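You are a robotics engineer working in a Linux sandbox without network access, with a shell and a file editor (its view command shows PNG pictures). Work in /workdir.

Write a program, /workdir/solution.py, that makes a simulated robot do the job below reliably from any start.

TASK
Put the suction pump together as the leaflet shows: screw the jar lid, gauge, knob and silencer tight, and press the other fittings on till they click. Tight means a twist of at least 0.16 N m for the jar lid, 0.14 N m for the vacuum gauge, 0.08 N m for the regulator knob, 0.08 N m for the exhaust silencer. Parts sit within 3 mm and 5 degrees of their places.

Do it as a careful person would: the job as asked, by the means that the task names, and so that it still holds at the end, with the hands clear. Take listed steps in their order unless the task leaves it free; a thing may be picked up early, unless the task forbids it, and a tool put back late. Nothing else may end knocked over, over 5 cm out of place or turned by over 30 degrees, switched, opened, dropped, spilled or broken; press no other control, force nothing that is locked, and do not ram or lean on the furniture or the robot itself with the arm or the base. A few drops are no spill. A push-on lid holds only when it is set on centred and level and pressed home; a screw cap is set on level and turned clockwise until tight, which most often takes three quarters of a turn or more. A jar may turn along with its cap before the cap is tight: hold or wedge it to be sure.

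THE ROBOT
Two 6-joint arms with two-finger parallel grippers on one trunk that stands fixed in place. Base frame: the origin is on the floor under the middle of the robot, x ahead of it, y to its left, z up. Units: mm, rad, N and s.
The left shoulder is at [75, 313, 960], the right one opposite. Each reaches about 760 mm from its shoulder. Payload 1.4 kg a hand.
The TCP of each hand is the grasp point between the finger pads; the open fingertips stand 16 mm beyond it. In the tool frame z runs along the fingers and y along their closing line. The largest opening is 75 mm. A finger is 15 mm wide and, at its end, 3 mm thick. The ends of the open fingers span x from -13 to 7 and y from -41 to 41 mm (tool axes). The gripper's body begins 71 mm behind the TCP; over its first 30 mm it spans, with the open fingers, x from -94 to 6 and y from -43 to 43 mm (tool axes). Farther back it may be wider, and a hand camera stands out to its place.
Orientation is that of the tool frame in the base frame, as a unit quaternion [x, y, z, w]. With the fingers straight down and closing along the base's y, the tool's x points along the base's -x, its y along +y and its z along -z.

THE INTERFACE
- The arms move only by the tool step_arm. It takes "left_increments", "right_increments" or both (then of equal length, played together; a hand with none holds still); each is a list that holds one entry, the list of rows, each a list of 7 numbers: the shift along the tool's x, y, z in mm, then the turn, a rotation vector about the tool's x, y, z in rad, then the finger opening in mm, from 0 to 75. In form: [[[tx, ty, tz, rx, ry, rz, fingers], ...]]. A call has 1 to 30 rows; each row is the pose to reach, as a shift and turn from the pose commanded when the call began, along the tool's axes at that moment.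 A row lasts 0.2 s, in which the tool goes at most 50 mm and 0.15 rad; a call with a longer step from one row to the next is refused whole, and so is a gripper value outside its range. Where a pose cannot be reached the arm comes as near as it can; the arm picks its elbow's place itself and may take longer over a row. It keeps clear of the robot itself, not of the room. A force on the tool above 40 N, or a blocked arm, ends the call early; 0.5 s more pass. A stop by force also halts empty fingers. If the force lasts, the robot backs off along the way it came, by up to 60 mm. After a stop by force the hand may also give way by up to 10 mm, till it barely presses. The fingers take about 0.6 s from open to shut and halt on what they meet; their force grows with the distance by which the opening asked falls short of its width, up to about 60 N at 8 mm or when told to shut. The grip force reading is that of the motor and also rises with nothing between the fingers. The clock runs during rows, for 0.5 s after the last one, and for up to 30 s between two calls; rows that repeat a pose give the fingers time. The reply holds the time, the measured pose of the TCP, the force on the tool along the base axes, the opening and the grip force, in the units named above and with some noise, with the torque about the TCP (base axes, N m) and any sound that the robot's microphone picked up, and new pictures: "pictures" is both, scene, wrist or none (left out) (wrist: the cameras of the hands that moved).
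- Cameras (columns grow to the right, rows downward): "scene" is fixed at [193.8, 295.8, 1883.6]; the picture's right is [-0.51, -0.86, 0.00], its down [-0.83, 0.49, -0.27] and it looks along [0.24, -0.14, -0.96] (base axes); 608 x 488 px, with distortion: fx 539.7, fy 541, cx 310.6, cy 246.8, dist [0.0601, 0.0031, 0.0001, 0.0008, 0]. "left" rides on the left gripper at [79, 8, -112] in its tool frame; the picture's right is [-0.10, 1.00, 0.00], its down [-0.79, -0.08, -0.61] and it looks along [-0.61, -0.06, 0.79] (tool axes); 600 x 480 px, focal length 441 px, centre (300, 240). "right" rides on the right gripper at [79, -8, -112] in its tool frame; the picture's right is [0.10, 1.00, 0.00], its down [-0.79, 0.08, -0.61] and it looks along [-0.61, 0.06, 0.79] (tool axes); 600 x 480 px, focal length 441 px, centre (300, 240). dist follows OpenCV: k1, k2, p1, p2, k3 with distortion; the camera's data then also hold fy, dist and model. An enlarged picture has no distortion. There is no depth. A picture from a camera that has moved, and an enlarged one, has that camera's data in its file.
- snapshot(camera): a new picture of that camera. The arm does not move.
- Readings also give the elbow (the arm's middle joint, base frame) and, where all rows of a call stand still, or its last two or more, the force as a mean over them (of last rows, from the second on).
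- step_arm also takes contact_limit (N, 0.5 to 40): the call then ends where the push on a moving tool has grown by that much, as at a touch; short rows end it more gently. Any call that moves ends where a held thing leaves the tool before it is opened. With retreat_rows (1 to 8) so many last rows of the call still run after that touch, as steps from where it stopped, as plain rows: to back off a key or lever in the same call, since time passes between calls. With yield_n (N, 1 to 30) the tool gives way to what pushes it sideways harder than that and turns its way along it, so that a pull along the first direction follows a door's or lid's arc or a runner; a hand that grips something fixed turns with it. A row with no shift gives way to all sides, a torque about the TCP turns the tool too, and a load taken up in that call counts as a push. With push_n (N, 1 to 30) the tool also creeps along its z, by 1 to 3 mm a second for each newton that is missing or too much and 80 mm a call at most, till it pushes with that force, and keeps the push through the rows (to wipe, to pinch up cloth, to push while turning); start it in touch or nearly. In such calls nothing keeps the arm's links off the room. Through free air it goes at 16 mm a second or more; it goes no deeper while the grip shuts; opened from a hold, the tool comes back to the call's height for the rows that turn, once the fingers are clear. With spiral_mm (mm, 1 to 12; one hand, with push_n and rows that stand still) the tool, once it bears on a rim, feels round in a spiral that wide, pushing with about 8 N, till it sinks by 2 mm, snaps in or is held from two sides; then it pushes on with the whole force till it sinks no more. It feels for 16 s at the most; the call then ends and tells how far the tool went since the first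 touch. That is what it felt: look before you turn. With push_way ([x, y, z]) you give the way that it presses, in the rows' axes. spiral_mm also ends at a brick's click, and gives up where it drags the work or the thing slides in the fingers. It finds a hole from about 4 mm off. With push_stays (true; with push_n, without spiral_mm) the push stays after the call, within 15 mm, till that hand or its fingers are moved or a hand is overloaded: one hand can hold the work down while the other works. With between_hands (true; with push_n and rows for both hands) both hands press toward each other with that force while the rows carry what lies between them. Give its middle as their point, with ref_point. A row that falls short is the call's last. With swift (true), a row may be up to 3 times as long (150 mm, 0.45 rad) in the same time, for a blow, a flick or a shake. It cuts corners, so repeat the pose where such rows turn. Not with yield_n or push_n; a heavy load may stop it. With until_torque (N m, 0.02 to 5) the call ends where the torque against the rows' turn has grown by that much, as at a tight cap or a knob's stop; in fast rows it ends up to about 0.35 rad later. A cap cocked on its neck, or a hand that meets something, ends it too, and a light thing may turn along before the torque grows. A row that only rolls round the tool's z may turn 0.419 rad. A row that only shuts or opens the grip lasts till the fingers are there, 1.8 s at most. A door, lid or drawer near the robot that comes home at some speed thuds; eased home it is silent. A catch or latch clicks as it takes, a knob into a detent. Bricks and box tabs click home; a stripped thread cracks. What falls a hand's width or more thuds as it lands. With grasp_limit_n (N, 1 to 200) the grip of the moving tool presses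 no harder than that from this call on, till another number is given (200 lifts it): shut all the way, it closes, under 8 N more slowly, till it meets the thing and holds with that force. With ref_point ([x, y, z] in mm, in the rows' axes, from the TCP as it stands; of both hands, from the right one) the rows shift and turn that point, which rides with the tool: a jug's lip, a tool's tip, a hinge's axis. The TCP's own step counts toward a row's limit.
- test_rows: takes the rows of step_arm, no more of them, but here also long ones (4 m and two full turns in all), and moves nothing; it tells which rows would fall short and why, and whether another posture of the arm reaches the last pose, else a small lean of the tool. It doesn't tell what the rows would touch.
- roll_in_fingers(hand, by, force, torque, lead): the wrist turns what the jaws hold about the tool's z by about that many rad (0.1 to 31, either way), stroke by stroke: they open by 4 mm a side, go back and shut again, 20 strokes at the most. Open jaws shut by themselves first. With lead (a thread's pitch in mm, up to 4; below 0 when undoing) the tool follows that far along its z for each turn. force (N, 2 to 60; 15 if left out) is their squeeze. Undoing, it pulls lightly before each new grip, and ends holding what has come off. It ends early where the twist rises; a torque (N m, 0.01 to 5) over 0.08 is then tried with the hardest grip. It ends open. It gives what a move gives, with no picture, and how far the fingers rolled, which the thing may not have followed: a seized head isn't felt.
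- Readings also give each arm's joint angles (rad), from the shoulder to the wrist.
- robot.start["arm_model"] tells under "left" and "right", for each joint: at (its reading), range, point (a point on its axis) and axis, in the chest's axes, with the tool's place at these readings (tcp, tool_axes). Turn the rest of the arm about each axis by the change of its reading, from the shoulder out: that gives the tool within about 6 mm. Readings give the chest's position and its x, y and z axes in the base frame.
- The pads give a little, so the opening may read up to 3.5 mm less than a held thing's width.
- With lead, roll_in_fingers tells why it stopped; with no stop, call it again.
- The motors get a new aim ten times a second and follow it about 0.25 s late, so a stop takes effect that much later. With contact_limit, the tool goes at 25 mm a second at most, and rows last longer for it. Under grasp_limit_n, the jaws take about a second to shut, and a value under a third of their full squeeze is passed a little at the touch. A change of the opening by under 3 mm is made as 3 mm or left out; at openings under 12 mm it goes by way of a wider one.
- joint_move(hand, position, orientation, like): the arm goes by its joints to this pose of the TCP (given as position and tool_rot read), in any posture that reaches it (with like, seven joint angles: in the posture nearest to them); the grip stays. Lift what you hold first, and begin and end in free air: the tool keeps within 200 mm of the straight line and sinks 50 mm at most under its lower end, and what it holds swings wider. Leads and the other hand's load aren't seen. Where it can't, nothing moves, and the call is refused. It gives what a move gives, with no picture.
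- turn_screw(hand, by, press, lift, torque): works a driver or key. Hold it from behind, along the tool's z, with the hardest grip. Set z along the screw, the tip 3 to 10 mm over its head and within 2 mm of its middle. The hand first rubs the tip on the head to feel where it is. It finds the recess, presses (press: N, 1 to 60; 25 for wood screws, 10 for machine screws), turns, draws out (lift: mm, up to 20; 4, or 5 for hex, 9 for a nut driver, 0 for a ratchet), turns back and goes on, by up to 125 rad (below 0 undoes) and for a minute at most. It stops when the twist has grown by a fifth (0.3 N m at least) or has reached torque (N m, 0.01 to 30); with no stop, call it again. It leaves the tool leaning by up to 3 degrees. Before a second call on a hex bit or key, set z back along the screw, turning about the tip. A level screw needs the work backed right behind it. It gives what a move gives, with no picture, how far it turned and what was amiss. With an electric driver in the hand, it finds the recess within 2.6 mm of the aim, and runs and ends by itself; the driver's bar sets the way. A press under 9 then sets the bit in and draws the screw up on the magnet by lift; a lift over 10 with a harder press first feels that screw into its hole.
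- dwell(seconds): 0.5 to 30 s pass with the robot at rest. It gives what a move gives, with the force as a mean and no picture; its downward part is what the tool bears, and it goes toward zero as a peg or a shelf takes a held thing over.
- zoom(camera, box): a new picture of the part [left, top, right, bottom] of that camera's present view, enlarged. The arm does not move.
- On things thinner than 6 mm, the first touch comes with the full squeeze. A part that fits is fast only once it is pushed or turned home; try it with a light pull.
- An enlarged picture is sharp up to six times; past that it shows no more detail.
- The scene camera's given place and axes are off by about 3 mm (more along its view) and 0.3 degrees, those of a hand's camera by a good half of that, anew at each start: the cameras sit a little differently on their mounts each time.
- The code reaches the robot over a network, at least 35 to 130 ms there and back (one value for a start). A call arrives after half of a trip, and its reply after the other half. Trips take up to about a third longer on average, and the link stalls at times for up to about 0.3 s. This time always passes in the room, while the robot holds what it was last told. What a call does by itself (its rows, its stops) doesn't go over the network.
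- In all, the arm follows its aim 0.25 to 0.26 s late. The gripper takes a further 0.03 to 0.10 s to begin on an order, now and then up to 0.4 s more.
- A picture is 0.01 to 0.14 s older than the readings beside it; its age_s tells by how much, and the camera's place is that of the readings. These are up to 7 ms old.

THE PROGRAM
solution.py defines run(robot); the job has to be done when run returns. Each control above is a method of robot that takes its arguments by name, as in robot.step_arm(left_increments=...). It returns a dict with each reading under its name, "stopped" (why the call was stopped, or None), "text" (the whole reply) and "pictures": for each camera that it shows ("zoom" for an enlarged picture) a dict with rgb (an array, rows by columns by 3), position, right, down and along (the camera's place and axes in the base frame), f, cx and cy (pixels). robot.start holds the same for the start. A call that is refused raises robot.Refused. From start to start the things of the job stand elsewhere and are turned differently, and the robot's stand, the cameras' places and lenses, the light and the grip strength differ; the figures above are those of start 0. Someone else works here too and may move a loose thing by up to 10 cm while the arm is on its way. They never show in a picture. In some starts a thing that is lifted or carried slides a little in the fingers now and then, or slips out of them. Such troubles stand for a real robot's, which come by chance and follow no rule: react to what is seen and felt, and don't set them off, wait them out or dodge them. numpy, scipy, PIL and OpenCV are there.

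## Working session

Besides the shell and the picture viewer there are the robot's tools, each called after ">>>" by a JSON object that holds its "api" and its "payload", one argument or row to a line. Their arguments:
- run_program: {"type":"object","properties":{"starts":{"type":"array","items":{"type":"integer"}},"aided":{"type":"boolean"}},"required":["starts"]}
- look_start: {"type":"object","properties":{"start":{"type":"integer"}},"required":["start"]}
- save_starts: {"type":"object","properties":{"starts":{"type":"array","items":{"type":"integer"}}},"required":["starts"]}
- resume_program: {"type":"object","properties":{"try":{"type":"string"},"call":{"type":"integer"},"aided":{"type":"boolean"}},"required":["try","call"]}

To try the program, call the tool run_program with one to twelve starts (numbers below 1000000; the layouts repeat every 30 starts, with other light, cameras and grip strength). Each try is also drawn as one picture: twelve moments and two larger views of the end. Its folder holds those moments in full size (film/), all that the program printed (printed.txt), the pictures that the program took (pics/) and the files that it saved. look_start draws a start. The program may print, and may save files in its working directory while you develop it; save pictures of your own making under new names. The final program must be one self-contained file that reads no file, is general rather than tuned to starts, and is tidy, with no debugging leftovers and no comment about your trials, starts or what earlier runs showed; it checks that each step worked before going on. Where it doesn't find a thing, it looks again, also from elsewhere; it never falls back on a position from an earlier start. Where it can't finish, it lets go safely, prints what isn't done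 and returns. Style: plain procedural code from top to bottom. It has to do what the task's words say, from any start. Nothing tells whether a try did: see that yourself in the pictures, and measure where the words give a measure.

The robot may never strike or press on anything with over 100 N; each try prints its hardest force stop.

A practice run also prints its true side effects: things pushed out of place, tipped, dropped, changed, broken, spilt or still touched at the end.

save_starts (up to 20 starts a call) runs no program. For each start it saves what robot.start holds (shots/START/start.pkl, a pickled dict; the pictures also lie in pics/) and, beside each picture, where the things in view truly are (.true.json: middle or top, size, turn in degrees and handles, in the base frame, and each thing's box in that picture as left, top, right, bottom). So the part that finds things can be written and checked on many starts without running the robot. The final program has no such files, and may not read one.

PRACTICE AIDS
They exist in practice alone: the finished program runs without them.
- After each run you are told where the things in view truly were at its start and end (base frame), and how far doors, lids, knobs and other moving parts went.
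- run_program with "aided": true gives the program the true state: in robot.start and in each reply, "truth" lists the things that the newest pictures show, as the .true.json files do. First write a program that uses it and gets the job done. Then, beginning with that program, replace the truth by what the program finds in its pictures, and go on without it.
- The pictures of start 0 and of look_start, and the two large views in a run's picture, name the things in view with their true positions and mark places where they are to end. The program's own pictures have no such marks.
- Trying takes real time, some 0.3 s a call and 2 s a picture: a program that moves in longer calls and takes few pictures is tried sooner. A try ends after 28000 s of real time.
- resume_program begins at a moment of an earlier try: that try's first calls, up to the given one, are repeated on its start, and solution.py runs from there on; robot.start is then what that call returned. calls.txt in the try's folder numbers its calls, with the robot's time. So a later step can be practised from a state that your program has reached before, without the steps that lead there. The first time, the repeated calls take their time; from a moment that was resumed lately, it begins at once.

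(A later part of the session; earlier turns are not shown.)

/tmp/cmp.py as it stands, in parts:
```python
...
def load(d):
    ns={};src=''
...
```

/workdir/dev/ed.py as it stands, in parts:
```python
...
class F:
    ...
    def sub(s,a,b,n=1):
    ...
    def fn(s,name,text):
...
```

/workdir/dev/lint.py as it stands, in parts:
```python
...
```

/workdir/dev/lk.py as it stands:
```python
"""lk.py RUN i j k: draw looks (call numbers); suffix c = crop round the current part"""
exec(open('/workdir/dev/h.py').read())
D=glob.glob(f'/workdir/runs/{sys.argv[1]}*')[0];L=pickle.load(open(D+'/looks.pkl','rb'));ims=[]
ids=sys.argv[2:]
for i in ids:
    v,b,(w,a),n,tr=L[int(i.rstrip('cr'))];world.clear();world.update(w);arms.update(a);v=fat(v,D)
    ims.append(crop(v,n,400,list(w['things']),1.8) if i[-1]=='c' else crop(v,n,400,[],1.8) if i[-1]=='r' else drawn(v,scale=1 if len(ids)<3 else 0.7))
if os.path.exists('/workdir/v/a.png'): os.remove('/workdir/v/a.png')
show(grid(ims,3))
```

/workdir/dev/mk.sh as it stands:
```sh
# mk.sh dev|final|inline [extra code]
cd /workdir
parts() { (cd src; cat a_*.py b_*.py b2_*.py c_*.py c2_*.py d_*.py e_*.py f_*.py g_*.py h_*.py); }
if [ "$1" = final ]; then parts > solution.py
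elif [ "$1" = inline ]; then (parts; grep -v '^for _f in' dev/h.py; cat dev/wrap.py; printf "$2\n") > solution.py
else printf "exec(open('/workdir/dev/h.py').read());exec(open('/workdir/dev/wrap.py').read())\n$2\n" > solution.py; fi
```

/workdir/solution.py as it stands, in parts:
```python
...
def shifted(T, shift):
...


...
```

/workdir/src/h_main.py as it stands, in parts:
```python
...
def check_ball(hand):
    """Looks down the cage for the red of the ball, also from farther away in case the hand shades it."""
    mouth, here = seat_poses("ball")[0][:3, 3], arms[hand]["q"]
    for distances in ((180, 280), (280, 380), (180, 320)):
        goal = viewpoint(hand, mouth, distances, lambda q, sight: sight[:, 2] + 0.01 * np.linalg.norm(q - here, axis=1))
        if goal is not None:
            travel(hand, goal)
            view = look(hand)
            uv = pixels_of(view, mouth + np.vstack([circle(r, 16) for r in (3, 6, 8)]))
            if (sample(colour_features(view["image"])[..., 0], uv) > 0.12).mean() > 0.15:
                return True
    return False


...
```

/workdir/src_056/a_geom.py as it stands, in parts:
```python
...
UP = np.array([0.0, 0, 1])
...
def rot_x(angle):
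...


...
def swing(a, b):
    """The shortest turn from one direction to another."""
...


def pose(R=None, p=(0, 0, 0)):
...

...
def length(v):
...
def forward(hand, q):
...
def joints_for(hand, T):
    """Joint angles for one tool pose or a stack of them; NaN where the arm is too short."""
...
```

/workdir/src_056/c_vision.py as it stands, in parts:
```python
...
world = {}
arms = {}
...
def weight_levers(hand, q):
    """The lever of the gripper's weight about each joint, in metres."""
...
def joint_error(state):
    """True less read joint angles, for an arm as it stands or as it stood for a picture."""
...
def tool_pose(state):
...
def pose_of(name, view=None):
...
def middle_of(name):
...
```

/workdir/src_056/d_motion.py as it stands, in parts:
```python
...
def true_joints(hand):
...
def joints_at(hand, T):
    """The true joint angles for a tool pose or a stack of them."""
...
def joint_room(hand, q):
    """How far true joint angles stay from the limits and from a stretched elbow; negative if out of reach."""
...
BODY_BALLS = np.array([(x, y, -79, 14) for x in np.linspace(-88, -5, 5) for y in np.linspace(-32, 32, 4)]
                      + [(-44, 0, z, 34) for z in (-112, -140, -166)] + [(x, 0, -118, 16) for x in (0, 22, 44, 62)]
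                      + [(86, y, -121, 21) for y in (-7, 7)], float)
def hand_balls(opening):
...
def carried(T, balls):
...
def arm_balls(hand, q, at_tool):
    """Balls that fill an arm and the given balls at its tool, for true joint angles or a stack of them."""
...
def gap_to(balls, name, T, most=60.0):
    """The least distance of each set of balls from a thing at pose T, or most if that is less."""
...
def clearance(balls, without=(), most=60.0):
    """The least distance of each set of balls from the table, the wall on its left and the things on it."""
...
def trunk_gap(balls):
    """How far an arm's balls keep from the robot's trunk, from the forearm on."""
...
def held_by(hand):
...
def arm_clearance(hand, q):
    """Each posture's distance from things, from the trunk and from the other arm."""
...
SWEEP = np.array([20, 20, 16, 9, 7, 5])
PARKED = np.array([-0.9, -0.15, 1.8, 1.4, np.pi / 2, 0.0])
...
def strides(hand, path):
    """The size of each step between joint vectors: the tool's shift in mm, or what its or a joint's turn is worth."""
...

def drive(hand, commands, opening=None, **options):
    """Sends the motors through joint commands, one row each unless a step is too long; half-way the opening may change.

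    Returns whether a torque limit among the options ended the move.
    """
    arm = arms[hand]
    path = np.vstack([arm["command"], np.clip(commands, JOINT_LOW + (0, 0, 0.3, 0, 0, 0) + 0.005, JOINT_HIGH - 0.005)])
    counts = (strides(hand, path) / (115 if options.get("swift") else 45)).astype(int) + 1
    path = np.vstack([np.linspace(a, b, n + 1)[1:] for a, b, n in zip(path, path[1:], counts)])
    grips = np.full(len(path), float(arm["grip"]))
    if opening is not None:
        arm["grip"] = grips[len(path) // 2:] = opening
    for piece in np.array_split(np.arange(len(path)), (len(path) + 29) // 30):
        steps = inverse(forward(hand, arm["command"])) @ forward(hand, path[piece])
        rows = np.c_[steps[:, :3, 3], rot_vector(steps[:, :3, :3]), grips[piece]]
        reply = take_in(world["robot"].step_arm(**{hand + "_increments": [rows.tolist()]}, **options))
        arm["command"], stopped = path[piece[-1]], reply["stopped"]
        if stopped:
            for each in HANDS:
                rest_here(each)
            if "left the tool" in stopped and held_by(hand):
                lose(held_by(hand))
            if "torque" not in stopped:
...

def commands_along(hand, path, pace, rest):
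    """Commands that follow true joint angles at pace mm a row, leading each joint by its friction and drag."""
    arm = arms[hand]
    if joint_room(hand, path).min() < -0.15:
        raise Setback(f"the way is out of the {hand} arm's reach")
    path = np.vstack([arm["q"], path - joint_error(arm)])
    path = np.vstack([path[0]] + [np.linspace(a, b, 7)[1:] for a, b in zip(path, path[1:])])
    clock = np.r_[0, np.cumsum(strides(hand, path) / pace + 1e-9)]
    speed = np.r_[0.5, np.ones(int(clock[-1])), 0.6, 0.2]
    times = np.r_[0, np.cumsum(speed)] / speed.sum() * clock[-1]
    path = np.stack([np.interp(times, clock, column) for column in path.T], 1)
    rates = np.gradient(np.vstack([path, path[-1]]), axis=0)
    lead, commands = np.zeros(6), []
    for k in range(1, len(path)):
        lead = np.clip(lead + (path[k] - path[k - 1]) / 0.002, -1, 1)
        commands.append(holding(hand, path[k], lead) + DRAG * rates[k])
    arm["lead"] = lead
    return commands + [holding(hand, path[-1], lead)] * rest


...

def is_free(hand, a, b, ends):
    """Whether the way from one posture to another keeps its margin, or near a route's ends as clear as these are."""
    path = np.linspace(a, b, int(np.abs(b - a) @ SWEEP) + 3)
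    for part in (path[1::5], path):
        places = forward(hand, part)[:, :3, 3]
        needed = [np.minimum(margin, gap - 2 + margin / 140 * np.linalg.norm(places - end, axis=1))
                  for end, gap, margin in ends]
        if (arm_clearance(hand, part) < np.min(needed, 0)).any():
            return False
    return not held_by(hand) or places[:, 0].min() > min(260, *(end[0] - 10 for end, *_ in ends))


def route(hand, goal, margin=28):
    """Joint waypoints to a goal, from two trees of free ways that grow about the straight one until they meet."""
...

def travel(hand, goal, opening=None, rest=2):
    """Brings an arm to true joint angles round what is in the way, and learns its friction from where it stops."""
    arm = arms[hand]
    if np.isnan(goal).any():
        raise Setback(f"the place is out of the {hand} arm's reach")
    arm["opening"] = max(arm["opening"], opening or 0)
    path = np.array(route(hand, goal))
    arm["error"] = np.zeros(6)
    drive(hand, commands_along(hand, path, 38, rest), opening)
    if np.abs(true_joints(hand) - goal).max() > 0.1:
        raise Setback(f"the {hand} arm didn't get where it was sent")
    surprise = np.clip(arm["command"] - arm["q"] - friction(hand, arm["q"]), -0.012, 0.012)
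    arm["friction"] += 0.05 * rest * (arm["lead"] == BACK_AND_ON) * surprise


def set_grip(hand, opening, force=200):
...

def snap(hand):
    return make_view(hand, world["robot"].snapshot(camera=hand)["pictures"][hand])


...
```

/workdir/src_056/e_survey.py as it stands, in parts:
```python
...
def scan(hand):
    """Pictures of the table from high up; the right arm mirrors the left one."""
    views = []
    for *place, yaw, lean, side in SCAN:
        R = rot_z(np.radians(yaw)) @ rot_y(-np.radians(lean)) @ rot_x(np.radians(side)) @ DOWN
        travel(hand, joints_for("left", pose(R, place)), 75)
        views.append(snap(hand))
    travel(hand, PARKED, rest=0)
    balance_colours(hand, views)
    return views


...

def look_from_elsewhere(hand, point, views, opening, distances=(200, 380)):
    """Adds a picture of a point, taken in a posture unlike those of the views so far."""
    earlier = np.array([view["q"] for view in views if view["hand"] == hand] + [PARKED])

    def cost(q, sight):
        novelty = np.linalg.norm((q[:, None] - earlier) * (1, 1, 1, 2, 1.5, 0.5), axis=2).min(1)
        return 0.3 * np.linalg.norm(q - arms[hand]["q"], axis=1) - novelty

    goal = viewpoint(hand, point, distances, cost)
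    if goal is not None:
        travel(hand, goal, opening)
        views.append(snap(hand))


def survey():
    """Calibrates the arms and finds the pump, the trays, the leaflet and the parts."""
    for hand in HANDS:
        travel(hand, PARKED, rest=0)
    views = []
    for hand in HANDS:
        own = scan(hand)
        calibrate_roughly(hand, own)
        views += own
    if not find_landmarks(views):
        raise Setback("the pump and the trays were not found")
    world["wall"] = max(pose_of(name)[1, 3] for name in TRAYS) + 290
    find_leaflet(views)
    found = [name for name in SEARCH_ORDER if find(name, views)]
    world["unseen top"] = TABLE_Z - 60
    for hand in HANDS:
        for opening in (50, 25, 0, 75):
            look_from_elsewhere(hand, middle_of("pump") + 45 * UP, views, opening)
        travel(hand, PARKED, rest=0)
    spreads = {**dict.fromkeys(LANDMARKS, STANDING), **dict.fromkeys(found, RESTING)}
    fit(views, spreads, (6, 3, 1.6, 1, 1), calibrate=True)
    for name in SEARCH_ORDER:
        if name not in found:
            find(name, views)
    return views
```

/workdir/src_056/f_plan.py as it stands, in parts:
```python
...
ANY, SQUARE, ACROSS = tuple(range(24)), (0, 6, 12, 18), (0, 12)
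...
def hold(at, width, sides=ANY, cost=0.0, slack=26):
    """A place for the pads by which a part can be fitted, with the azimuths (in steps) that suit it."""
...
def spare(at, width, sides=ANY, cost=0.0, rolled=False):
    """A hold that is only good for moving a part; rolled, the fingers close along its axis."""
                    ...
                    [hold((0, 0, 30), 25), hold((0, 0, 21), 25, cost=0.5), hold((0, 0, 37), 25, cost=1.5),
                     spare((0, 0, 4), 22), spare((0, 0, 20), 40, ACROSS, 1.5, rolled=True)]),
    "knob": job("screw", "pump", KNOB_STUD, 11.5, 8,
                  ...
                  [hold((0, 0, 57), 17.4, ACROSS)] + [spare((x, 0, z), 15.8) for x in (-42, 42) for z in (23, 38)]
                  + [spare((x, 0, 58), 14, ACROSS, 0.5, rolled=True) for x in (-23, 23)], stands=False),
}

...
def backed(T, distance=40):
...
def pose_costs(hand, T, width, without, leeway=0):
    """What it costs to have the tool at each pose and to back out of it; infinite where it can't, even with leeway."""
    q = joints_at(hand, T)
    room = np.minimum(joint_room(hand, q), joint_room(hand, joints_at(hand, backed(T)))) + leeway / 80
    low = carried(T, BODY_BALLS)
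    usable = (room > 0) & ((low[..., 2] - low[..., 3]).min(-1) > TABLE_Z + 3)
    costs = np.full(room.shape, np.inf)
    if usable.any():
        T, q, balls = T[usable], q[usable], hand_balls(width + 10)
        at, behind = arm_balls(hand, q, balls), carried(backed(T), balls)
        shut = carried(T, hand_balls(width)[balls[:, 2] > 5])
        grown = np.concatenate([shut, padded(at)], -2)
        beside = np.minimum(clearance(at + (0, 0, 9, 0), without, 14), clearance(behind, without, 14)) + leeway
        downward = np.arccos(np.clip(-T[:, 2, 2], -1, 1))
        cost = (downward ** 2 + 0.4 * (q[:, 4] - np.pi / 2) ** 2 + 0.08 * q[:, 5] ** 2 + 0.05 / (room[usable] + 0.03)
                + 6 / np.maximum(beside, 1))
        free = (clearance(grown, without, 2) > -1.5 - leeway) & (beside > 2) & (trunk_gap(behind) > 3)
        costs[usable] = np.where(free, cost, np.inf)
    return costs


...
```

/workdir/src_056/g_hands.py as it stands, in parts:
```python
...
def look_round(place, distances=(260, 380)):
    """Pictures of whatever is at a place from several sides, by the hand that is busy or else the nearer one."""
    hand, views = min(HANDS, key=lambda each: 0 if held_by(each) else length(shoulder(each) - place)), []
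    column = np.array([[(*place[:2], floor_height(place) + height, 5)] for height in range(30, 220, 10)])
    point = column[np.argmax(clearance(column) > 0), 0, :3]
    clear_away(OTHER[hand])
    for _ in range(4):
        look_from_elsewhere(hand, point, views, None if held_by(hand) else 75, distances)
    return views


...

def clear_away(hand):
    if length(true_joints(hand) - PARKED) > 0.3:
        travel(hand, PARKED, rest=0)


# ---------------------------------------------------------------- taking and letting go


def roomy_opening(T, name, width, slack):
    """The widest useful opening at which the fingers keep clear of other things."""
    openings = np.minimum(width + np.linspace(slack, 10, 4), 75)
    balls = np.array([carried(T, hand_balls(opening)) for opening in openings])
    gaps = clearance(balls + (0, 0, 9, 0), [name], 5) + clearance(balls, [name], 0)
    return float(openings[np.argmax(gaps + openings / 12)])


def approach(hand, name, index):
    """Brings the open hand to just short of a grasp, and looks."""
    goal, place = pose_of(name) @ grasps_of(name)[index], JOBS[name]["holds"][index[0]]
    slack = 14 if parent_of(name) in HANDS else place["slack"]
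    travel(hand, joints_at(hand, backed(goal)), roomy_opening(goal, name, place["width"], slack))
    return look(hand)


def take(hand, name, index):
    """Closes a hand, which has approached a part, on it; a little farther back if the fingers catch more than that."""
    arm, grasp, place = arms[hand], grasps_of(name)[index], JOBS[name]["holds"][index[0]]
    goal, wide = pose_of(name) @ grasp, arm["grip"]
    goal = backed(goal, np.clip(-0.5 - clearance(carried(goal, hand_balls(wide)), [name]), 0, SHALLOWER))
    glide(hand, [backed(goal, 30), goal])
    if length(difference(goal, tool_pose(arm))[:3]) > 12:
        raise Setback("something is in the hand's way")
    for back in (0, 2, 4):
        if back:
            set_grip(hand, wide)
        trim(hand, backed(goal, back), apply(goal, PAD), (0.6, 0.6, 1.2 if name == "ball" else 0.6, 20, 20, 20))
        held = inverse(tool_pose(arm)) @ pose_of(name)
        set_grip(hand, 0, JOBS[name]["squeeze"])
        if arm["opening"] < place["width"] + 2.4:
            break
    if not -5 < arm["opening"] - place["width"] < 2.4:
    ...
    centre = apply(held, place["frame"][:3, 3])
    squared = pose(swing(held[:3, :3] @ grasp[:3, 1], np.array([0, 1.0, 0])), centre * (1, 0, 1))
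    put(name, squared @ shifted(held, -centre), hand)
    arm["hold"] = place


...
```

```bash
cd /workdir && export OMP_NUM_THREADS=1 OPENBLAS_NUM_THREADS=1; sed -n '/#205 == silencer/,/== knob None/p' runs/054_start199/o.txt | cut -c1-170 | head -50; python dev/lk.py 054_start199 208 217 230; cat > /tmp/t.py <<'E'
import pickle
M,L=pickle.load(open('/workdir/runs/054_start199/log.pkl','rb'))
for n in range(206,232):
    name,kw,r=L[n]
    if name=='snapshot': continue
    tr={t['name']:t for t in r.get('truth',[])}
    h=tr.get('fittings tray');p=tr.get('exhaust silencer');g=tr.get('carrying handle')
    k=[x for x in kw if 'incre' in x];H=k[0].split('_')[0]
    print(n,H,len(kw[k[0]][0]),r.get(H+'_position'),r.get(H+'_wrist_force'),h and (h['centre'],h.get('yaw')),p and (p['centre'],p.get('tilt')))
E
python /tmp/t.py | cut -c1-200
```

```text
 398 #205 == silencer None
 398 #205 grasp left 3 90 21 hand over
 398 #205 grasp left 3 90 21 hand over
 414 #208 look l pump 0.00/0 d[ 1 -2  0] tilt 90/90 e1
 420 #213 trim [ -1.4   5.6 -10.5] -> [ -4.5   8.1 -11.7] 3.5deg 4
silencer: the fingers closed to 1 mm, which isn't its width
 424 #215 == silencer None
 424 #215 grasp left 3 90 21 hand over
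 424 #215 grasp left 3 90 21 hand over
 427 #217 look l pump 0.00/0 d[-22  21   0] tilt 90/90 e2
silencer: the silencer doesn't show where it was
 429 #218 == silencer None
 450 #228 found True 4 d[ 1 -1  0] tilt 92/90 [509.0, -240.0, 757.0] 90
 450 #228 == silencer None
 450 #228 grasp right 3 -90 6 hand over
 461 #230 look r pump 0.00/0 d[ 14 -17   0] tilt 92/90 e4
silencer: the silencer doesn't show where it was
 461 #230 == silencer None
 463 #231 TEXT stopped in row 4 (right hand): the held thing left the tool; the commanded pose is now the measured one
silencer: the right arm was stopped in row 4 (right hand): the held thing left the tool; the commanded pose is now the measured one
 464 #233 == silencer MISSING
 556 #292 found True 28 d[ 1 -1  0] tilt 95/90 [515.0, -186.0, 757.0] 90
 556 #292 == silencer None
 556 #292 grasp right 3 -90 20 hand over
 578 #294 look r pump 0.00/0 d[3 0 0] tilt 95/90 e8
 582 #297 trim [-1.4  0.3 -2.2] -> [-0.2  0.2 -1.1] 0.4deg 2
 584 #298 took 19.6 0.22/150 d[0 0 0] tilt 95/90
 586 #299 lifted 45 45
 586 #299 == silencer right
 592 #301 look r pump 0.64/257 held 0.69/130 d[ 1 -1  0] tilt 32/33 e4
 597 #303 look l pump 0.54/273 d[ 0 -1  0] tilt 32/33 e2
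 602 #306 trim [-0.8 -0.4 -1.8] -> [-0.8 -0.2 -0.9] 1.2deg 2
 604 #307 took 24.1 0.58/122 d[ 1 -1 -1] tilt 33/33
 607 #309 == silencer left
 614 #312 look l pump 0.70/184 held 0.58/133 d[ 1 -1 -1] tilt 0/0 e2
 616 #314 look l pump 0.63/161 held 0.61/133 d[0 0 0] tilt 0/1 e2
 619 #317 trim [ 0.5 -1.1  0.5] -> [-0.3 -0.5 -0.4] 0.6deg 3
 621 #318 lead_in True [0.7 0.6 2.5] F [ 0. -1.  2.]
 625 #319 turn False 44/45 Mz 0.05 grip 26.9
 628 #321 bear 0 [0.7 0.5 3.3] 0.2deg F [ 1. -1.  0.]
 631 #323 == silencer pump
 631 #323 strokes left 20 135
 636 #325 look l pump 0.54/271 d[ 1  0 -2] tilt 0/0 e2
 644 #328 turn False 135/135 Mz 0.04 grip 54.5
 655 #332 turn False 135/135 Mz 0.03 grip 54.1
 666 #336 turn False 135/135 Mz 0.06 grip 53.8
 676 #340 turn False 135/135 Mz 0.04 grip 54.2
 686 #344 turn False 135/135 Mz 0.19 grip 54.0
 695 #350 turn True 6/135 Mz 0.04 grip 53.6
 702 #356 turn True 7/135 Mz 0.08 grip 54.0
206 left 20 [463.1, -4.1, 915.3] [-3.7, 2.7, -0.6] ([391.0, -156.0, 762.0], -97.0) ([490.0, -215.0, 756.0], 90)
207 left 19 [477.4, -184.1, 793.0] [-2.3, 2.4, 1.9] ([391.0, -156.0, 762.0], -97.0) ([490.0, -215.0, 757.0], 90)
209 left 8 [497.3, -213.9, 776.7] [-3.5, 3.8, 1.5] ([393.0, -158.0, 762.0], -97.0) ([495.0, -221.0, 756.0], 90)
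210 left 2 [499.8, -215.1, 778.1] [2.3, -3.0, 0.7] ([393.0, -158.0, 762.0], -97.0) ([497.0, -223.0, 756.0], 90)
211 left 2 [501.1, -215.6, 777.8] [-0.2, 0.2, 2.8] ([393.0, -158.0, 762.0], -97.0) ([507.0, -238.0, 757.0], 90)
212 left 2 [501.4, -215.6, 777.6] [-1.9, 1.1, 2.0] ([393.0, -158.0, 762.0], -97.0) ([507.0, -238.0, 757.0], 90)
213 left 2 [501.3, -215.3, 777.8] [-0.4, -0.2, 1.3] ([393.0, -158.0, 762.0], -97.0) ([507.0, -238.0, 757.0], 90)
214 left 1 [499.8, -210.5, 776.8] [0.7, -1.7, -0.4] ([393.0, -158.0, 762.0], -97.0) ([508.0, -241.0, 756.0], 90)
215 left 9 [473.2, -178.6, 820.6] [3.3, -3.7, -1.6] ([393.0, -157.0, 762.0], -97.0) ([509.0, -241.0, 757.0], 90)
216 left 5 [480.3, -189.9, 794.4] [-1.9, 4.1, 1.4] ([393.0, -157.0, 762.0], -97.0) ([509.0, -241.0, 757.0], 90)
218 left 8 [455.6, -156.0, 836.9] [2.9, -3.3, -1.3] ([393.0, -157.0, 762.0], -97.0) ([509.0, -240.0, 757.0], 90)
219 left 16 [509.9, 345.4, 966.1] [2.6, 1.6, 1.0] None ([509.0, -240.0, 757.0], 90)
220 left 15 [187.9, 466.5, 1022.7] [2.1, 1.3, 1.1] None ([509.0, -240.0, 757.0], 90)
221 right 16 [416.5, -229.4, 903.8] [-0.1, 0.4, 1.0] ([393.0, -157.0, 762.0], -97.0) ([509.0, -240.0, 757.0], 90)
223 right 15 [348.6, -82.5, 904.4] [-1.3, -2.2, -0.3] ([393.0, -157.0, 762.0], -97.0) ([509.0, -240.0, 757.0], 90)
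225 right 10 [472.9, -151.3, 933.0] [-3.5, -0.5, -0.5] ([393.0, -157.0, 762.0], -97.0) ([509.0, -240.0, 757.0], 90)
227 right 10 [442.1, -248.7, 946.5] [2.1, -0.3, -0.5] ([393.0, -157.0, 762.0], -97.0) ([509.0, -240.0, 757.0], 90)
229 right 21 [511.7, -233.2, 811.8] [-2.6, -1.3, 5.0] ([409.0, -141.0, 762.0], -92.0) ([517.0, -193.0, 757.0], 90)
231 right 16 [492.6, -213.7, 857.1] [0.5, 0.4, 0.8] ([404.0, -136.0, 762.0], -90.0) ([515.0, -186.0, 757.0], 90)
```

View /workdir/v/a.png

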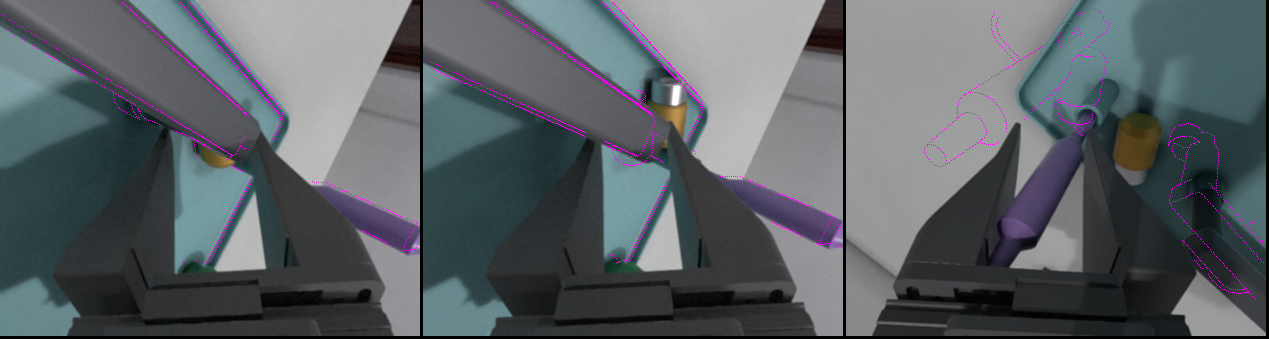

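```bash
cd /workdir && export OMP_NUM_THREADS=1 OPENBLAS_NUM_THREADS=1; cat > dev/way.py <<'E'
"""way.py RUN cp n: believed gaps along the rows of a move"""
exec(open('/workdir/dev/h.py').read())
D=glob.glob(f'/workdir/runs/{sys.argv[1]}*')[0]
(w,a),n,tr=pickle.load(open(f'{D}/cp_{sys.argv[2]}.pkl','rb'));world.update(w);arms.update(a)
M,L=pickle.load(open(D+'/log.pkl','rb'))
for m in M:
    if str(m['n']) in sys.argv[3:]:
        h=m['hand'];T=forward(h,m['c0']);print(m['n'],m['by'],m['rows'])
        for n in range(m['n']-(m['rows']>len(L[m['n']][1][h+'_increments'][0])),m['n']+1):
            rows=np.array(L[n][1][h+'_increments'][0])
            P=T@pose(Rotation.from_rotvec(rows[:,3:6]).as_matrix(),rows[:,:3]);T=P[-1]
            for p,row in zip(P,rows):
                q=joints_for(h,p);q=q+joint_error({**arms[h],'q':q,'levers':weight_levers(h,q),'lag':np.zeros(6),'error':np.zeros(6)})
                b=arm_balls(h,q,hand_balls(row[6]))
                def g(bb):
                    d={k:gap_to(bb,k,pose_of(k)) for k in world['things']};k=min(d,key=d.get);return '%s %.0f'%(k,d[k])
                if clearance(b)<45: print('  ',n,p[:3,3].round(),q.round(2),row[6],'links',g(b[:10]),'| body',g(b[-len(BODY_BALLS):]),'| fingers',g(b[10:-len(BODY_BALLS)]))
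E
python dev/way.py 054_start199 228 229;python dev/way.py 054_start199 205 207 209
```

```text
229 travel 21
   229 [ 447. -248.  921.] [-0.11  0.4   1.67  0.89  1.24  1.05] 75.0 links pump 60 | body pump 60 | fingers wand 39
   229 [ 450. -246.  910.] [-0.09  0.44  1.64  0.89  1.28  0.96] 75.0 links pump 60 | body pump 60 | fingers wand 32
   229 [ 454. -245.  899.] [-0.06  0.48  1.6   0.9   1.33  0.88] 75.0 links pump 60 | body pump 60 | fingers wand 28
   229 [ 457. -244.  889.] [-0.03  0.52  1.57  0.9   1.37  0.79] 75.0 links pump 60 | body pump 60 | fingers wand 27
   229 [ 460. -243.  879.] [-0.01  0.56  1.53  0.9   1.42  0.7 ] 75.0 links pump 60 | body pump 60 | fingers wand 29
   229 [ 464. -243.  869.] [0.02 0.6  1.5  0.9  1.46 0.62] 75.0 links pump 60 | body wand 56 | fingers wand 29
   229 [ 468. -242.  859.] [0.05 0.64 1.46 0.9  1.51 0.53] 75.0 links pump 60 | body wand 46 | fingers wand 25
   229 [ 472. -242.  850.] [0.07 0.68 1.43 0.9  1.55 0.44] 75.0 links pump 60 | body wand 38 | fingers wand 22
   229 [ 476. -241.  841.] [0.1  0.72 1.4  0.9  1.6  0.36] 75.0 links pump 60 | body wand 29 | fingers wand 19
   229 [ 480. -240.  833.] [0.13 0.75 1.36 0.9  1.64 0.27] 32.0 links pump 60 | body wand 21 | fingers wand -4
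   229 [ 485. -240.  825.] [0.15 0.79 1.33 0.91 1.69 0.19] 32.0 links pump 60 | body wand 14 | fingers wand -6
   229 [ 489. -239.  818.] [0.18 0.83 1.29 0.91 1.73 0.1 ] 32.0 links pump 60 | body wand 9 | fingers wand -8
   229 [ 495. -237.  811.] [0.21 0.87 1.26 0.91 1.78 0.02] 32.0 links wand 60 | body wand 6 | fingers wand -2
   229 [ 500. -236.  804.] [ 0.23  0.91  1.22  0.91  1.82 -0.07] 32.0 links wand 58 | body wand 8 | fingers wand 5
   229 [ 505. -233.  798.] [ 0.26  0.95  1.19  0.91  1.87 -0.15] 32.0 links wand 58 | body wand 16 | fingers wand 13
   229 [ 510. -230.  792.] [ 0.28  0.98  1.16  0.91  1.91 -0.23] 32.0 links pump 60 | body wand 25 | fingers handle 17
   229 [ 512. -227.  789.] [ 0.3   1.    1.14  0.91  1.92 -0.25] 32.0 links pump 60 | body wand 28 | fingers handle 12
   229 [ 512. -225.  788.] [ 0.3   1.    1.14  0.91  1.92 -0.25] 32.0 links pump 60 | body wand 29 | fingers handle 11
   229 [ 512. -225.  788.] [ 0.3   1.    1.14  0.91  1.92 -0.24] 32.0 links pump 60 | body wand 29 | fingers handle 11
   229 [ 512. -225.  788.] [ 0.3   1.    1.14  0.91  1.92 -0.24] 32.0 links pump 60 | body wand 29 | fingers handle 11
207 travel 39
   207 [492. -73. 872.] [ 0.75  0.77  1.34  0.35  1.53 -0.57] 37.333333333333336 links pump 60 | body pump 40 | fingers handle 42
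   207 [494. -85. 866.] [ 0.77  0.8   1.33  0.31  1.54 -0.67] 37.333333333333336 links pump 60 | body pump 37 | fingers handle 34
   207 [495. -97. 860.] [ 0.79  0.83  1.32  0.28  1.56 -0.77] 37.333333333333336 links pump 60 | body pump 38 | fingers handle 26
   207 [ 495. -110.  855.] [ 0.82  0.86  1.31  0.24  1.57 -0.87] 37.333333333333336 links pump 60 | body pump 39 | fingers handle 20
   207 [ 495. -123.  850.] [ 0.84  0.89  1.3   0.21  1.59 -0.97] 37.333333333333336 links pump 60 | body pump 38 | fingers handle 14
   207 [ 493. -137.  845.] [ 0.87  0.92  1.29  0.18  1.6  -1.07] 37.333333333333336 links pump 60 | body pump 42 | fingers handle 8
   207 [ 491. -150.  840.] [ 0.89  0.95  1.28  0.14  1.62 -1.17] 37.333333333333336 links pump 60 | body pump 49 | fingers handle 3
   207 [ 488. -164.  835.] [ 0.92  0.97  1.27  0.11  1.64 -1.27] 37.333333333333336 links pump 60 | body pump 60 | fingers handle -2
   207 [ 484. -178.  829.] [ 0.94  1.01  1.26  0.07  1.65 -1.38] 37.333333333333336 links pump 60 | body pump 60 | fingers handle -5
   207 [ 482. -188.  811.] [ 0.95  1.06  1.25  0.03  1.65 -1.47] 37.333333333333336 links pump 60 | body handle 54 | fingers handle 2
   207 [ 479. -190.  791.] [ 0.95  1.1   1.24  0.01  1.63 -1.51] 37.333333333333336 links pump 60 | body handle 41 | fingers handle 5
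   207 [ 478. -190.  786.] [ 0.95  1.11  1.24  0.01  1.63 -1.51] 37.333333333333336 links pump 60 | body handle 37 | fingers fittings tray 6
   207 [ 478. -189.  787.] [ 0.95  1.11  1.24  0.02  1.63 -1.5 ] 37.333333333333336 links pump 60 | body handle 37 | fingers fittings tray 5
   207 [ 478. -189.  787.] [ 0.95  1.11  1.24  0.02  1.63 -1.5 ] 37.333333333333336 links pump 60 | body handle 37 | fingers fittings tray 5
209 glide 8
   209 [ 481. -189.  780.] [ 0.94  1.13  1.2   0.05  1.6  -1.53] 37.333333333333336 links pump 60 | body handle 31 | fingers fittings tray 2
   209 [ 485. -195.  774.] [ 0.94  1.17  1.14  0.07  1.59 -1.54] 37.333333333333336 links pump 60 | body handle 25 | fingers fittings tray 2
   209 [ 488. -198.  768.] [ 0.94  1.21  1.09  0.08  1.59 -1.53] 37.333333333333336 links pump 60 | body handle 19 | fingers fittings tray -3
   209 [ 491. -202.  763.] [ 0.94  1.24  1.04  0.1   1.59 -1.53] 37.333333333333336 links fittings tray 56 | body handle 14 | fingers fittings tray -9
   209 [ 494. -205.  758.] [ 0.94  1.28  1.    0.11  1.59 -1.53] 37.333333333333336 links fittings tray 52 | body handle 9 | fingers fittings tray -13
   209 [ 496. -207.  756.] [ 0.94  1.29  0.97  0.12  1.59 -1.53] 37.333333333333336 links fittings tray 51 | body handle 6 | fingers fittings tray -13
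   209 [ 496. -208.  756.] [ 0.94  1.3   0.97  0.12  1.59 -1.53] 37.333333333333336 links fittings tray 50 | body handle 6 | fingers fittings tray -13
   209 [ 496. -208.  757.] [ 0.94  1.3   0.97  0.11  1.59 -1.53] 37.333333333333336 links fittings tray 50 | body handle 6 | fingers fittings tray -12
```

```bash
cd /workdir && export OMP_NUM_THREADS=1 OPENBLAS_NUM_THREADS=1; cat dev/ed.py dev/dryall.sh; cat > /tmp/e.py <<'E'
exec(open('/workdir/dev/ed.py').read())
with F('d') as f:
    f.sub('''def drive(hand, commands, opening=None, **options):
    """Sends the motors through joint commands, one row each unless a step is too long; half-way the opening may change.
''','''def drive(hand, commands, **options):
    """Sends the motors through joint commands, one row each unless a step is too long.
''')
    f.sub('''    grips = np.full(len(path), float(arm["grip"]))
    if opening is not None:
        arm["grip"] = grips[len(path) // 2:] = opening
''','')
    f.sub('grips[piece]]','np.full(len(piece), arm["grip"])]')
    f.sub('''    """Commands that follow true joint angles at pace mm a row, leading each joint by its friction and drag."""''',
          '''    """Commands that follow true joint angles at paces in mm a row, leading each joint by its friction and drag."""''')
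    f.sub('def commands_along(hand, path, pace, rest):','def commands_along(hand, path, paces, rest):')
    f.sub('if joint_room(hand, path).min() < -0.15:','if joint_room(hand, path).min() < min(joint_room(hand, true_joints(hand)), -0.15):')
    f.sub('np.cumsum(strides(hand, path) / pace + 1e-9)','np.cumsum(strides(hand, path).reshape(-1, 6) / np.reshape(paces, (-1, 1)) + 1e-9)')
    f.sub('''def is_free(hand, a, b, ends):''','''def postures_between(a, b):
    return np.linspace(a, b, int(np.abs(b - a) @ SWEEP) + 3)


def is_free(hand, a, b, ends):''')
    f.sub('''    path = np.linspace(a, b, int(np.abs(b - a) @ SWEEP) + 3)
    for part''','''    path = postures_between(a, b)
    for part''')
    f.sub('''def travel(hand, goal, opening=None, rest=2):
    """Brings an arm to true joint angles round what is in the way, and learns its friction from where it stops."""''',
    '''def travel(hand, goal, rest=2):
    """Brings an arm to true joint angles, slowly where it passes things, and learns its friction from where it stops."""''')
    f.sub('''    arm["opening"] = max(arm["opening"], opening or 0)
    path = np.array(route(hand, goal))
''','''    way = [true_joints(hand)] + route(hand, goal)
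    path = np.vstack([postures_between(a, b)[1:] for a, b in zip(way, way[1:])])
''')
    f.sub('commands_along(hand, path, 38, rest), opening)','commands_along(hand, path, np.clip(1.4 * arm_clearance(hand, path), 10, 38), rest))')
    f.sub('''def snap(hand):''','''def clear_away(hand):
    if length(true_joints(hand) - PARKED) > 0.3:
        travel(hand, PARKED, rest=0)


def spread_fingers(hand, opening):
    """Gives an empty hand an opening, away from the work if the fingers have no room for that where they are."""
    arm = arms[hand]
    if opening != arm["grip"]:
        swept = np.vstack([hand_balls(each) for each in np.linspace(arm["opening"], opening, 5)])
        if clearance(carried(tool_pose(arm), swept)) < 4:
            clear_away(hand)
        set_grip(hand, opening)


def snap(hand):''')
with F('e') as f:
    f.sub('''    views = []
    for *place, yaw''','''    views = []
    spread_fingers(hand, 75)
    for *place, yaw''')
    f.sub('pose(R, place)), 75)','pose(R, place)))')
    f.sub('def look_from_elsewhere(hand, point, views, opening, distances','def look_from_elsewhere(hand, point, views, distances')
    f.sub('travel(hand, goal, opening)','travel(hand, goal)')
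    f.sub('''            look_from_elsewhere(hand, middle_of("pump") + 45 * UP, views, opening)''','''            spread_fingers(hand, opening)
            look_from_elsewhere(hand, middle_of("pump") + 45 * UP, views)''')
with F('g') as f:
    f.sub('''def clear_away(hand):
    if length(true_joints(hand) - PARKED) > 0.3:
        travel(hand, PARKED, rest=0)


''','')
    f.sub('''    for _ in range(4):
        look_from_elsewhere(hand, point, views, None if held_by(hand) else 75, distances)''','''    spread_fingers(hand, 75)
    for _ in range(4):
        look_from_elsewhere(hand, point, views, distances)''')
    f.sub('''    travel(hand, joints_at(hand, backed(goal)), roomy_opening(goal, name, place["width"], slack))''',
    '''    spread_fingers(hand, roomy_opening(goal, name, place["width"], slack))
    travel(hand, joints_at(hand, backed(goal)))''')
    f.sub('''    squared = pose(swing(held[:3, :3] @ grasp[:3, 1], np''','''    across = np.rint(grasp[:3, 1]) if place["sides"] == list(ACROSS) else grasp[:3, 1]
    squared = pose(swing(held[:3, :3] @ across, np''')
with F('d') as f:
    f.sub('    if opening != arm["grip"]:\n','    if opening != arm["grip"] and not held_by(hand):\n')
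with F('f') as f:
    f.fn('spare','''def spare(at, width, sides=ANY, cost=0.0, roll=0):
    """A hold that is only good for moving a part; the fingers' closing line may be rolled by some degrees."""
    return {**hold(at, width, sides, cost), "frame": pose(rot_x(np.radians(roll)), at), "final": False}
''')
E
python /tmp/e.py; sed -i 's/rolled=True/roll=90/g' src/f_plan.py; cat > /tmp/e.py <<'E'
exec(open('/workdir/dev/ed.py').read())
with F('f') as f:
    f.sub('''for x in (-23, 23)], stands=False),''','''for x in (-23, 23)]
                  + [spare((0, 0, 57), 17.4, ACROSS, 4, roll) for roll in (-15, 15)], stands=False),''')
    f.sub('''    q = joints_at(hand, T)
    room = np.minimum(joint_room(hand, q), joint_room(hand, joints_at(hand, backed(T)))) + leeway / 80''',
    '''    q, q_behind = joints_at(hand, T), joints_at(hand, backed(T))
    room = np.minimum(joint_room(hand, q), joint_room(hand, q_behind)) + leeway / 80''')
    f.sub('carried(backed(T), balls)\n','arm_balls(hand, q_behind[usable], balls)\n')
    f.sub('trunk_gap(behind) > 3','trunk_gap(behind[:, 10:]) > 3')
E
python /tmp/e.py; sed -n 15,28p src/f_plan.py; grep -n "travel(\|drive(" src/*.py dev/dry*.py | cut -c1-170; sed -n '/^def joints_for/,/^def /p' src/a_geom.py
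```

```text
"""tiny edit helper: with F('d') as f: f.sub(a,b); f.fn('name',text)"""
import glob,re
class F:
    def __init__(s,k): s.p=glob.glob(f'/workdir/src/{k}_*.py')[0] if '/' not in k else k;s.s=open(s.p).read()
    def __enter__(s): return s
    def __exit__(s,t,*a):
        if t is None: open(s.p,'w').write(s.s)
    def sub(s,a,b,n=1):
        assert s.s.count(a)==n,(s.s.count(a),a);s.s=s.s.replace(a,b)
    def fn(s,name,text):
        m=re.search(r'^def %s\(.*?(?=\n\n\n|\n*\Z)'%name,s.s,re.S|re.M);assert m,name
        s.s=s.s[:m.start()]+text.strip('\n')+s.s[m.end():] if text else s.s[:m.start()]+s.s[m.end():].lstrip('\n')
export OMP_NUM_THREADS=1 OPENBLAS_NUM_THREADS=1; cd /workdir; python dev/dry.py 0 1 2 3 4 & python dev/dry.py 7 8 9 11 13; wait; python dev/s.py dry | grep '##\|!\|end\|File\|Error' | cut -c1-200 | sed -z 's/_\n/ /g'
    return {"frame": pose(None, at), "width": width, "sides": list(sides), "cost": cost, "final": True, "slack": slack}


def spare(at, width, sides=ANY, cost=0.0, roll=0):
    """A hold that is only good for moving a part; the fingers' closing line may be rolled by some degrees."""
    return {**hold(at, width, sides, cost), "frame": pose(rot_x(np.radians(roll)), at), "final": False}


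def job(way, on, at, entry, rest, holds, squeeze=30, stands=True):
    """How a part is fitted, on what and where, and how far above that it first touches and comes to rest."""
    return {"way": way, "on": on, "at": np.array(at, float), "entry": entry, "rest": rest, "holds": holds,
            "squeeze": squeeze, "stands": stands}


src/d_motion.py:192:def drive(hand, commands, **options):
src/d_motion.py:265:    drive(hand, commands_along(hand, joints_at(hand, np.array(path)), pace, rest))
src/d_motion.py:315:def travel(hand, goal, rest=2):
src/d_motion.py:323:    drive(hand, commands_along(hand, path, np.clip(1.4 * arm_clearance(hand, path), 10, 38), rest))
src/d_motion.py:332:    drive(hand, [arms[hand]["command"]], grasp_limit_n=force)
src/d_motion.py:337:        travel(hand, PARKED, rest=0)
src/e_survey.py:20:        travel(hand, joints_for("left", pose(R, place)))
src/e_survey.py:22:    travel(hand, PARKED, rest=0)
src/e_survey.py:138:        travel(hand, goal)
src/e_survey.py:145:        travel(hand, PARKED, rest=0)
src/e_survey.py:161:        travel(hand, PARKED, rest=0)
src/g_hands.py:141:        drive(hand, [holding(hand, before + step, lead)] * 2)
src/g_hands.py:150:    drive(hand, np.vstack([np.linspace(arm["command"], goal, 4)[1:], goal]))
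src/g_hands.py:169:    travel(hand, joints_at(hand, backed(goal)))
src/g_hands.py:282:    travel(hand, joints_at(hand, T @ grasp_on(name)))
src/g_hands.py:315:    travel(hand, joints_at(hand, shifted(T, 35 * UP) @ grasp_on(name)))
src/g_hands.py:436:    travel(hand, joints_at(hand, shifted(pose_of(name) @ grasp, 26 * UP)), 36)
src/g_hands.py:451:    return drive(hand, commands_along(hand, joints_at(hand, poses), pace, rest), **options)
src/h_main.py:11:            travel(hand, goal)
def joints_for(hand, T):
    """Joint angles for one tool pose or a stack of them; NaN where the arm is too short."""
    s = SIDE[hand]
    R = T[..., :3, :3]
    w = T[..., :3, 3] - R @ WRIST_TO_TCP - shoulder(hand)
    bearing = np.arctan2(w[..., 1], w[..., 0])
    M = R @ FLANGE.T
    c, n = np.cos(bearing)[..., None], np.sin(bearing)[..., None]
    ahead, across = c * M[..., 0, :] + n * M[..., 1, :], c * M[..., 1, :] - n * M[..., 0, :]
    pitch = np.arctan2(-M[..., 2, 0], ahead[..., 0])
    r = np.hypot(w[..., 0], w[..., 1]) - 20 - 74 * np.cos(pitch)
    z = w[..., 2] + 74 * np.sin(pitch)
    upper, fore = 264, np.hypot(245, 60)
    cosine = (r * r + z * z - upper ** 2 - fore ** 2) / (2 * upper * fore)
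    bend = np.arccos(np.where(np.abs(cosine) < 1, cosine, np.nan))
    q2 = np.arctan2(r, z) - np.arctan2(fore * np.sin(bend), upper + fore * np.cos(bend))
    q3 = bend + np.arctan2(60, 245)
    q5 = np.pi / 2 + s * np.arcsin(np.clip(across[..., 0], -1, 1))
    q6 = s * np.arctan2(across[..., 2], across[..., 1])
    return np.stack([-s * bearing, q2, q3, pitch - q2 - q3 + np.pi / 2, q5, q6], -1)
```

```bash
cd /workdir && export OMP_NUM_THREADS=1 OPENBLAS_NUM_THREADS=1; cat > /tmp/e.py <<'E'
exec(open('/workdir/dev/ed.py').read())
with F('g') as f:
    f.sub('''    travel(hand, joints_at(hand, shifted(pose_of(name) @ grasp, 26 * UP)), 36)''','''    spread_fingers(hand, 36)
    travel(hand, joints_at(hand, shifted(pose_of(name) @ grasp, 26 * UP)))''')
with F('d') as f:
    f.sub('"""Brings an arm to true joint angles, slowly where it passes things, and learns its friction from where it stops."""','"""Brings an arm to true joint angles, slowly where things are near, and learns its friction from where it stops."""')
E
python /tmp/e.py; bash dev/mk.sh final; python dev/lint.py; awk 'length>120' solution.py; time bash dev/dryall.sh
```

```text
unused ['run']
## dry0  640 #293 end; real 26 []
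## dry11  635 #291 end; real 18 []
## dry13  628 #280 end; real 24 []
## dry1  708 #311 end; real 35 []
## dry2  702 #313 end; real 41 []
## dry3 467s #218 holster: !no grasp suits it! SEARCH#218 SEARCH#218
524s #243 wand: !, leeway / 3)!
  File "/workdir/src/f_plan.py", line 192, in seat_choices
  File "/workdir/src/f_plan.py", line 183, in seat_costs
  File "/workdir/src/f_plan.py", line 75, in seat_poses
  File "/workdir/src/c_vision.py", line 60, in pose_of
    return pose_of(parent_of(name), view) @ world["things"][name]["pose"] !'holster'!
 524 #243 end; real 17 ['holster', 'wand', 'handle']
## dry4  626 #293 end; real 23 []
## dry7  614 #279 end; real 20 []
## dry8  604 #275 end; real 26 []
## dry9  679 #314 end; real 28 []
real	2m22.894s
user	4m11.806s
sys	0m3.413s
```

```bash
cd /workdir && bash dev/mk.sh dev "run=resume('056_start54:668',['handle'])"
```

```text
(no output)
```

>>> {"api": "resume_program", "payload": {
  "try": "056_start54",
  "call": 668,
  "aided": true
}}

```text
start 54: the program ran to its end; ended at 1701 s after 66 calls; force stops 0; side effects: none; picture: runs/058_start54/film.png
truly, at the start (base frame, mm): pump unit middle [457.0, 150.0, 799.0], turned 89.0 degrees; collection jar middle [534.0, 518.0, 794.0], turned -89.0 degrees; float cage middle [628.0, 361.0, 764.0], turned -39.0 degrees; jar gasket middle [441.0, 435.0, 756.0], turned -89.0 degrees; wand holster middle [624.0, 568.0, 783.0], turned -126.0 degrees; suction wand middle [533.0, -251.0, 813.0], turned -94.0 degrees; jar lid middle [434.0, 515.0, 764.0], turned -89.0 degrees; patient elbow middle [346.0, 373.0, 757.0], turned -89.0 degrees; bacteria filter middle [399.0, -62.0, 767.0], turned 32.0 degrees; link pipe middle [349.0, -135.0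, 752.0], turned -24.0 degrees; vacuum gauge middle [461.0, -226.0, 759.0], turned 156.0 degrees; regulator knob middle [533.0, -187.0, 758.0], turned -128.0 degrees; exhaust silencer middle [309.0, -239.0, 757.0], turned -88.0 degrees; carrying handle middle [584.0, -100.0, 775.0], turned -53.0 degrees; fittings tray middle [440.0, -159.0, 762.0], turned -94.0 degrees; jar tray middle [446.0, 436.0, 752.0], turned -89.0 degrees
truly, at the end (base frame, mm): pump unit middle [457.0, 151.0, 799.0], turned 89.0 degrees; collection jar middle [455.0, 62.0, 810.0], turned -91.0 degrees; float cage middle [456.0, 62.0, 848.0], turned -68.0 degrees; wand holster middle [401.0, 39.0, 802.0], turned -165.0 degrees; suction wand middle [400.0, 40.0, 833.0], turned -46.0 degrees; jar lid middle [455.0, 62.0, 870.0], turned 28.0 degrees; patient elbow middle [467.0, 39.0, 889.0], turned 27.0 degrees; bacteria filter middle [457.0, 146.0, 867.0], turned 62.0 degrees; link pipe middle [456.0, 104.0, 900.0], turned 89.0 degrees; vacuum gauge middle [501.0, 252.0, 858.0], turned -160.0 degrees; regulator knob middle [508.0, 187.0, 857.0], turned -78.0 degrees; exhaust silencer middle [435.0, 259.0, 863.0], turned -68.0 degrees; carrying handle middle [398.0, 197.0, 877.0], turned 89.0 degrees; jar tray middle [445.0, 434.0, 752.0], turned -89.0 degrees; fittings tray middle [439.0, -157.0, 762.0], turned -94.0 degrees; suction pump leaflet middle [796.0, 44.0, 873.0], turned -72.0 degrees
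```

```bash
cd /workdir && cut -c1-160 runs/058_start54/o.txt; cat > /tmp/t.py <<'E'
import pickle
M,L=pickle.load(open('/workdir/runs/058_start54/log.pkl','rb'))
for n in range(669,684):
    name,kw,r=L[n]
    g={t['name']:t for t in r.get('truth',[])}.get('carrying handle')
    print(n,name,r.get('right_opening'),g and (g['centre'],g['tilt']))
E
python /tmp/t.py
```

```text
1556 #668 == handle None
1556 #668 grasp right 7 10 12 hand over thrice
1566 #671 look r pump 0.00/0 d[-2  1 -1] tilt 3/3 e2
1570 #674 trim [ 1.2 -2.6  0.1] -> [ 0.1 -0.3  0.1] 0.7deg 2
1572 #675 took 17.4 0.48/300 d[-1  0 -1] tilt 3/3
1574 #676 lifted 45 45
1574 #676 == handle right
1582 #678 look r pump 0.00/0 held 0.26/186 d[-2  6  2] tilt 49/48 e0
1590 #681 look l pump 0.00/0 d[-2  6  2] tilt 49/48 e0
1594 #683 trim [ 2.1 -0.7  3.4] -> [ 1.  -0.5  0.1] 0.4deg 1
1595 #684 took 15.1 0.58/253 d[-2  4  1] tilt 48/48
1599 #686 == handle left
1612 #689 look l pump 0.52/412 held 0.46/216 d[0 1 0] tilt 130/130 e1
1622 #693 look r pump 0.00/0 d[0 1 0] tilt 130/130 e0
1626 #695 trim [1.4 0.1 0.8] -> [-0.4  0.6  0.3] 0.2deg 1
1627 #696 took 15.1 0.65/142 d[-1  0  2] tilt 130/130
1631 #698 == handle right
1645 #702 look r pump 0.66/245 held 0.25/172 d[0 1 0] tilt 63/64 e3
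1654 #705 look l pump 0.00/0 d[0 2 0] tilt 63/64 e2
1657 #706 trim [-0.7  0.4  1.3] -> [-0.7  0.4  1.3] 0.2deg 0
1658 #707 took 17.2 0.42/214 d[-2  4  2] tilt 62/64
1661 #709 == handle left
1670 #712 look l pump 0.62/74 held 0.36/160 d[0 1 0] tilt 1/2 e2
1673 #714 look l pump 0.62/57 held 0.28/175 d[0 3 1] tilt 1/3 e1
1678 #717 trim [-1.4 -2.3 -0.5] -> [0.1 0.5 0.6] 1.0deg 3
1680 #718 lead_in False [ 1.3 -1.2 16.8] F [-0. -1.  7.]
1682 #720 look l pump 0.59/61 held 0.27/240 d[0 3 1] tilt 1/1 e1
1687 #724 trim [0.3 3.  1.8] -> [ 0.5 -0.   4.9] 0.0deg 4
1689 #725 lead_in True [0.4 0.9 6.2] F [-0.  0.  0.]
1692 #727 bear 7 [0.1 0.4 3.3] 0.2deg F [1. 1. 1.]
1693 #728 bear 14 [-0.2 -0.5  0.9] 0.2deg F [ 0.  1. 10.]
1695 #729 bear 20 [-0.1 -0.4  0.1] 0.1deg F [ 0.  1. 17.]
1696 #730 TEXT heard: snap
1696 #730 bear 25 [-0.4 -0.1 -1.3] 0.2deg F [-1.  1. 21.]
1698 #731 bear 0 [0.1 0.5 1.3] 0.3deg F [-1. -0.  3.]
1701 #733 == handle pump
1701 #734 look l pump 0.66/134 d[ 0  0 -1] tilt 0/0 e2
   seat handle 0.52  d[ 0  0 -1] tilt 0/0
1701 #734 end; real 157 in calls 138
669 step_arm 42.8 ([584.0, -99.0, 775.0], 3)
670 step_arm 42.8 ([584.0, -99.0, 775.0], 3)
671 snapshot None ([584.0, -99.0, 775.0], 3)
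672 step_arm 42.8 ([584.0, -99.0, 775.0], 3)
673 step_arm 42.8 ([584.0, -99.0, 775.0], 3)
674 step_arm 42.8 ([584.0, -99.0, 775.0], 3)
675 step_arm 17.4 ([589.0, -96.0, 778.0], 16)
676 step_arm 17.4 ([590.0, -95.0, 819.0], 16)
677 step_arm 17.4 ([304.0, -67.0, 1009.0], 48)
678 snapshot None ([304.0, -67.0, 1009.0], 48)
679 step_arm 17.4 ([304.0, -67.0, 1009.0], 48)
680 step_arm 17.4 ([304.0, -67.0, 1009.0], 48)
681 snapshot None ([304.0, -67.0, 1009.0], 48)
682 step_arm 17.4 ([304.0, -67.0, 1009.0], 48)
683 step_arm 17.4 ([304.0, -67.0, 1009.0], 48)
```

```bash
cd /workdir && bash dev/mk.sh inline && rm -rf src_059 && cp -r src src_059 && tail -3 solution.py
```

```text
    return lambda robot:dev_run(robot,body)
run=dev_run
```

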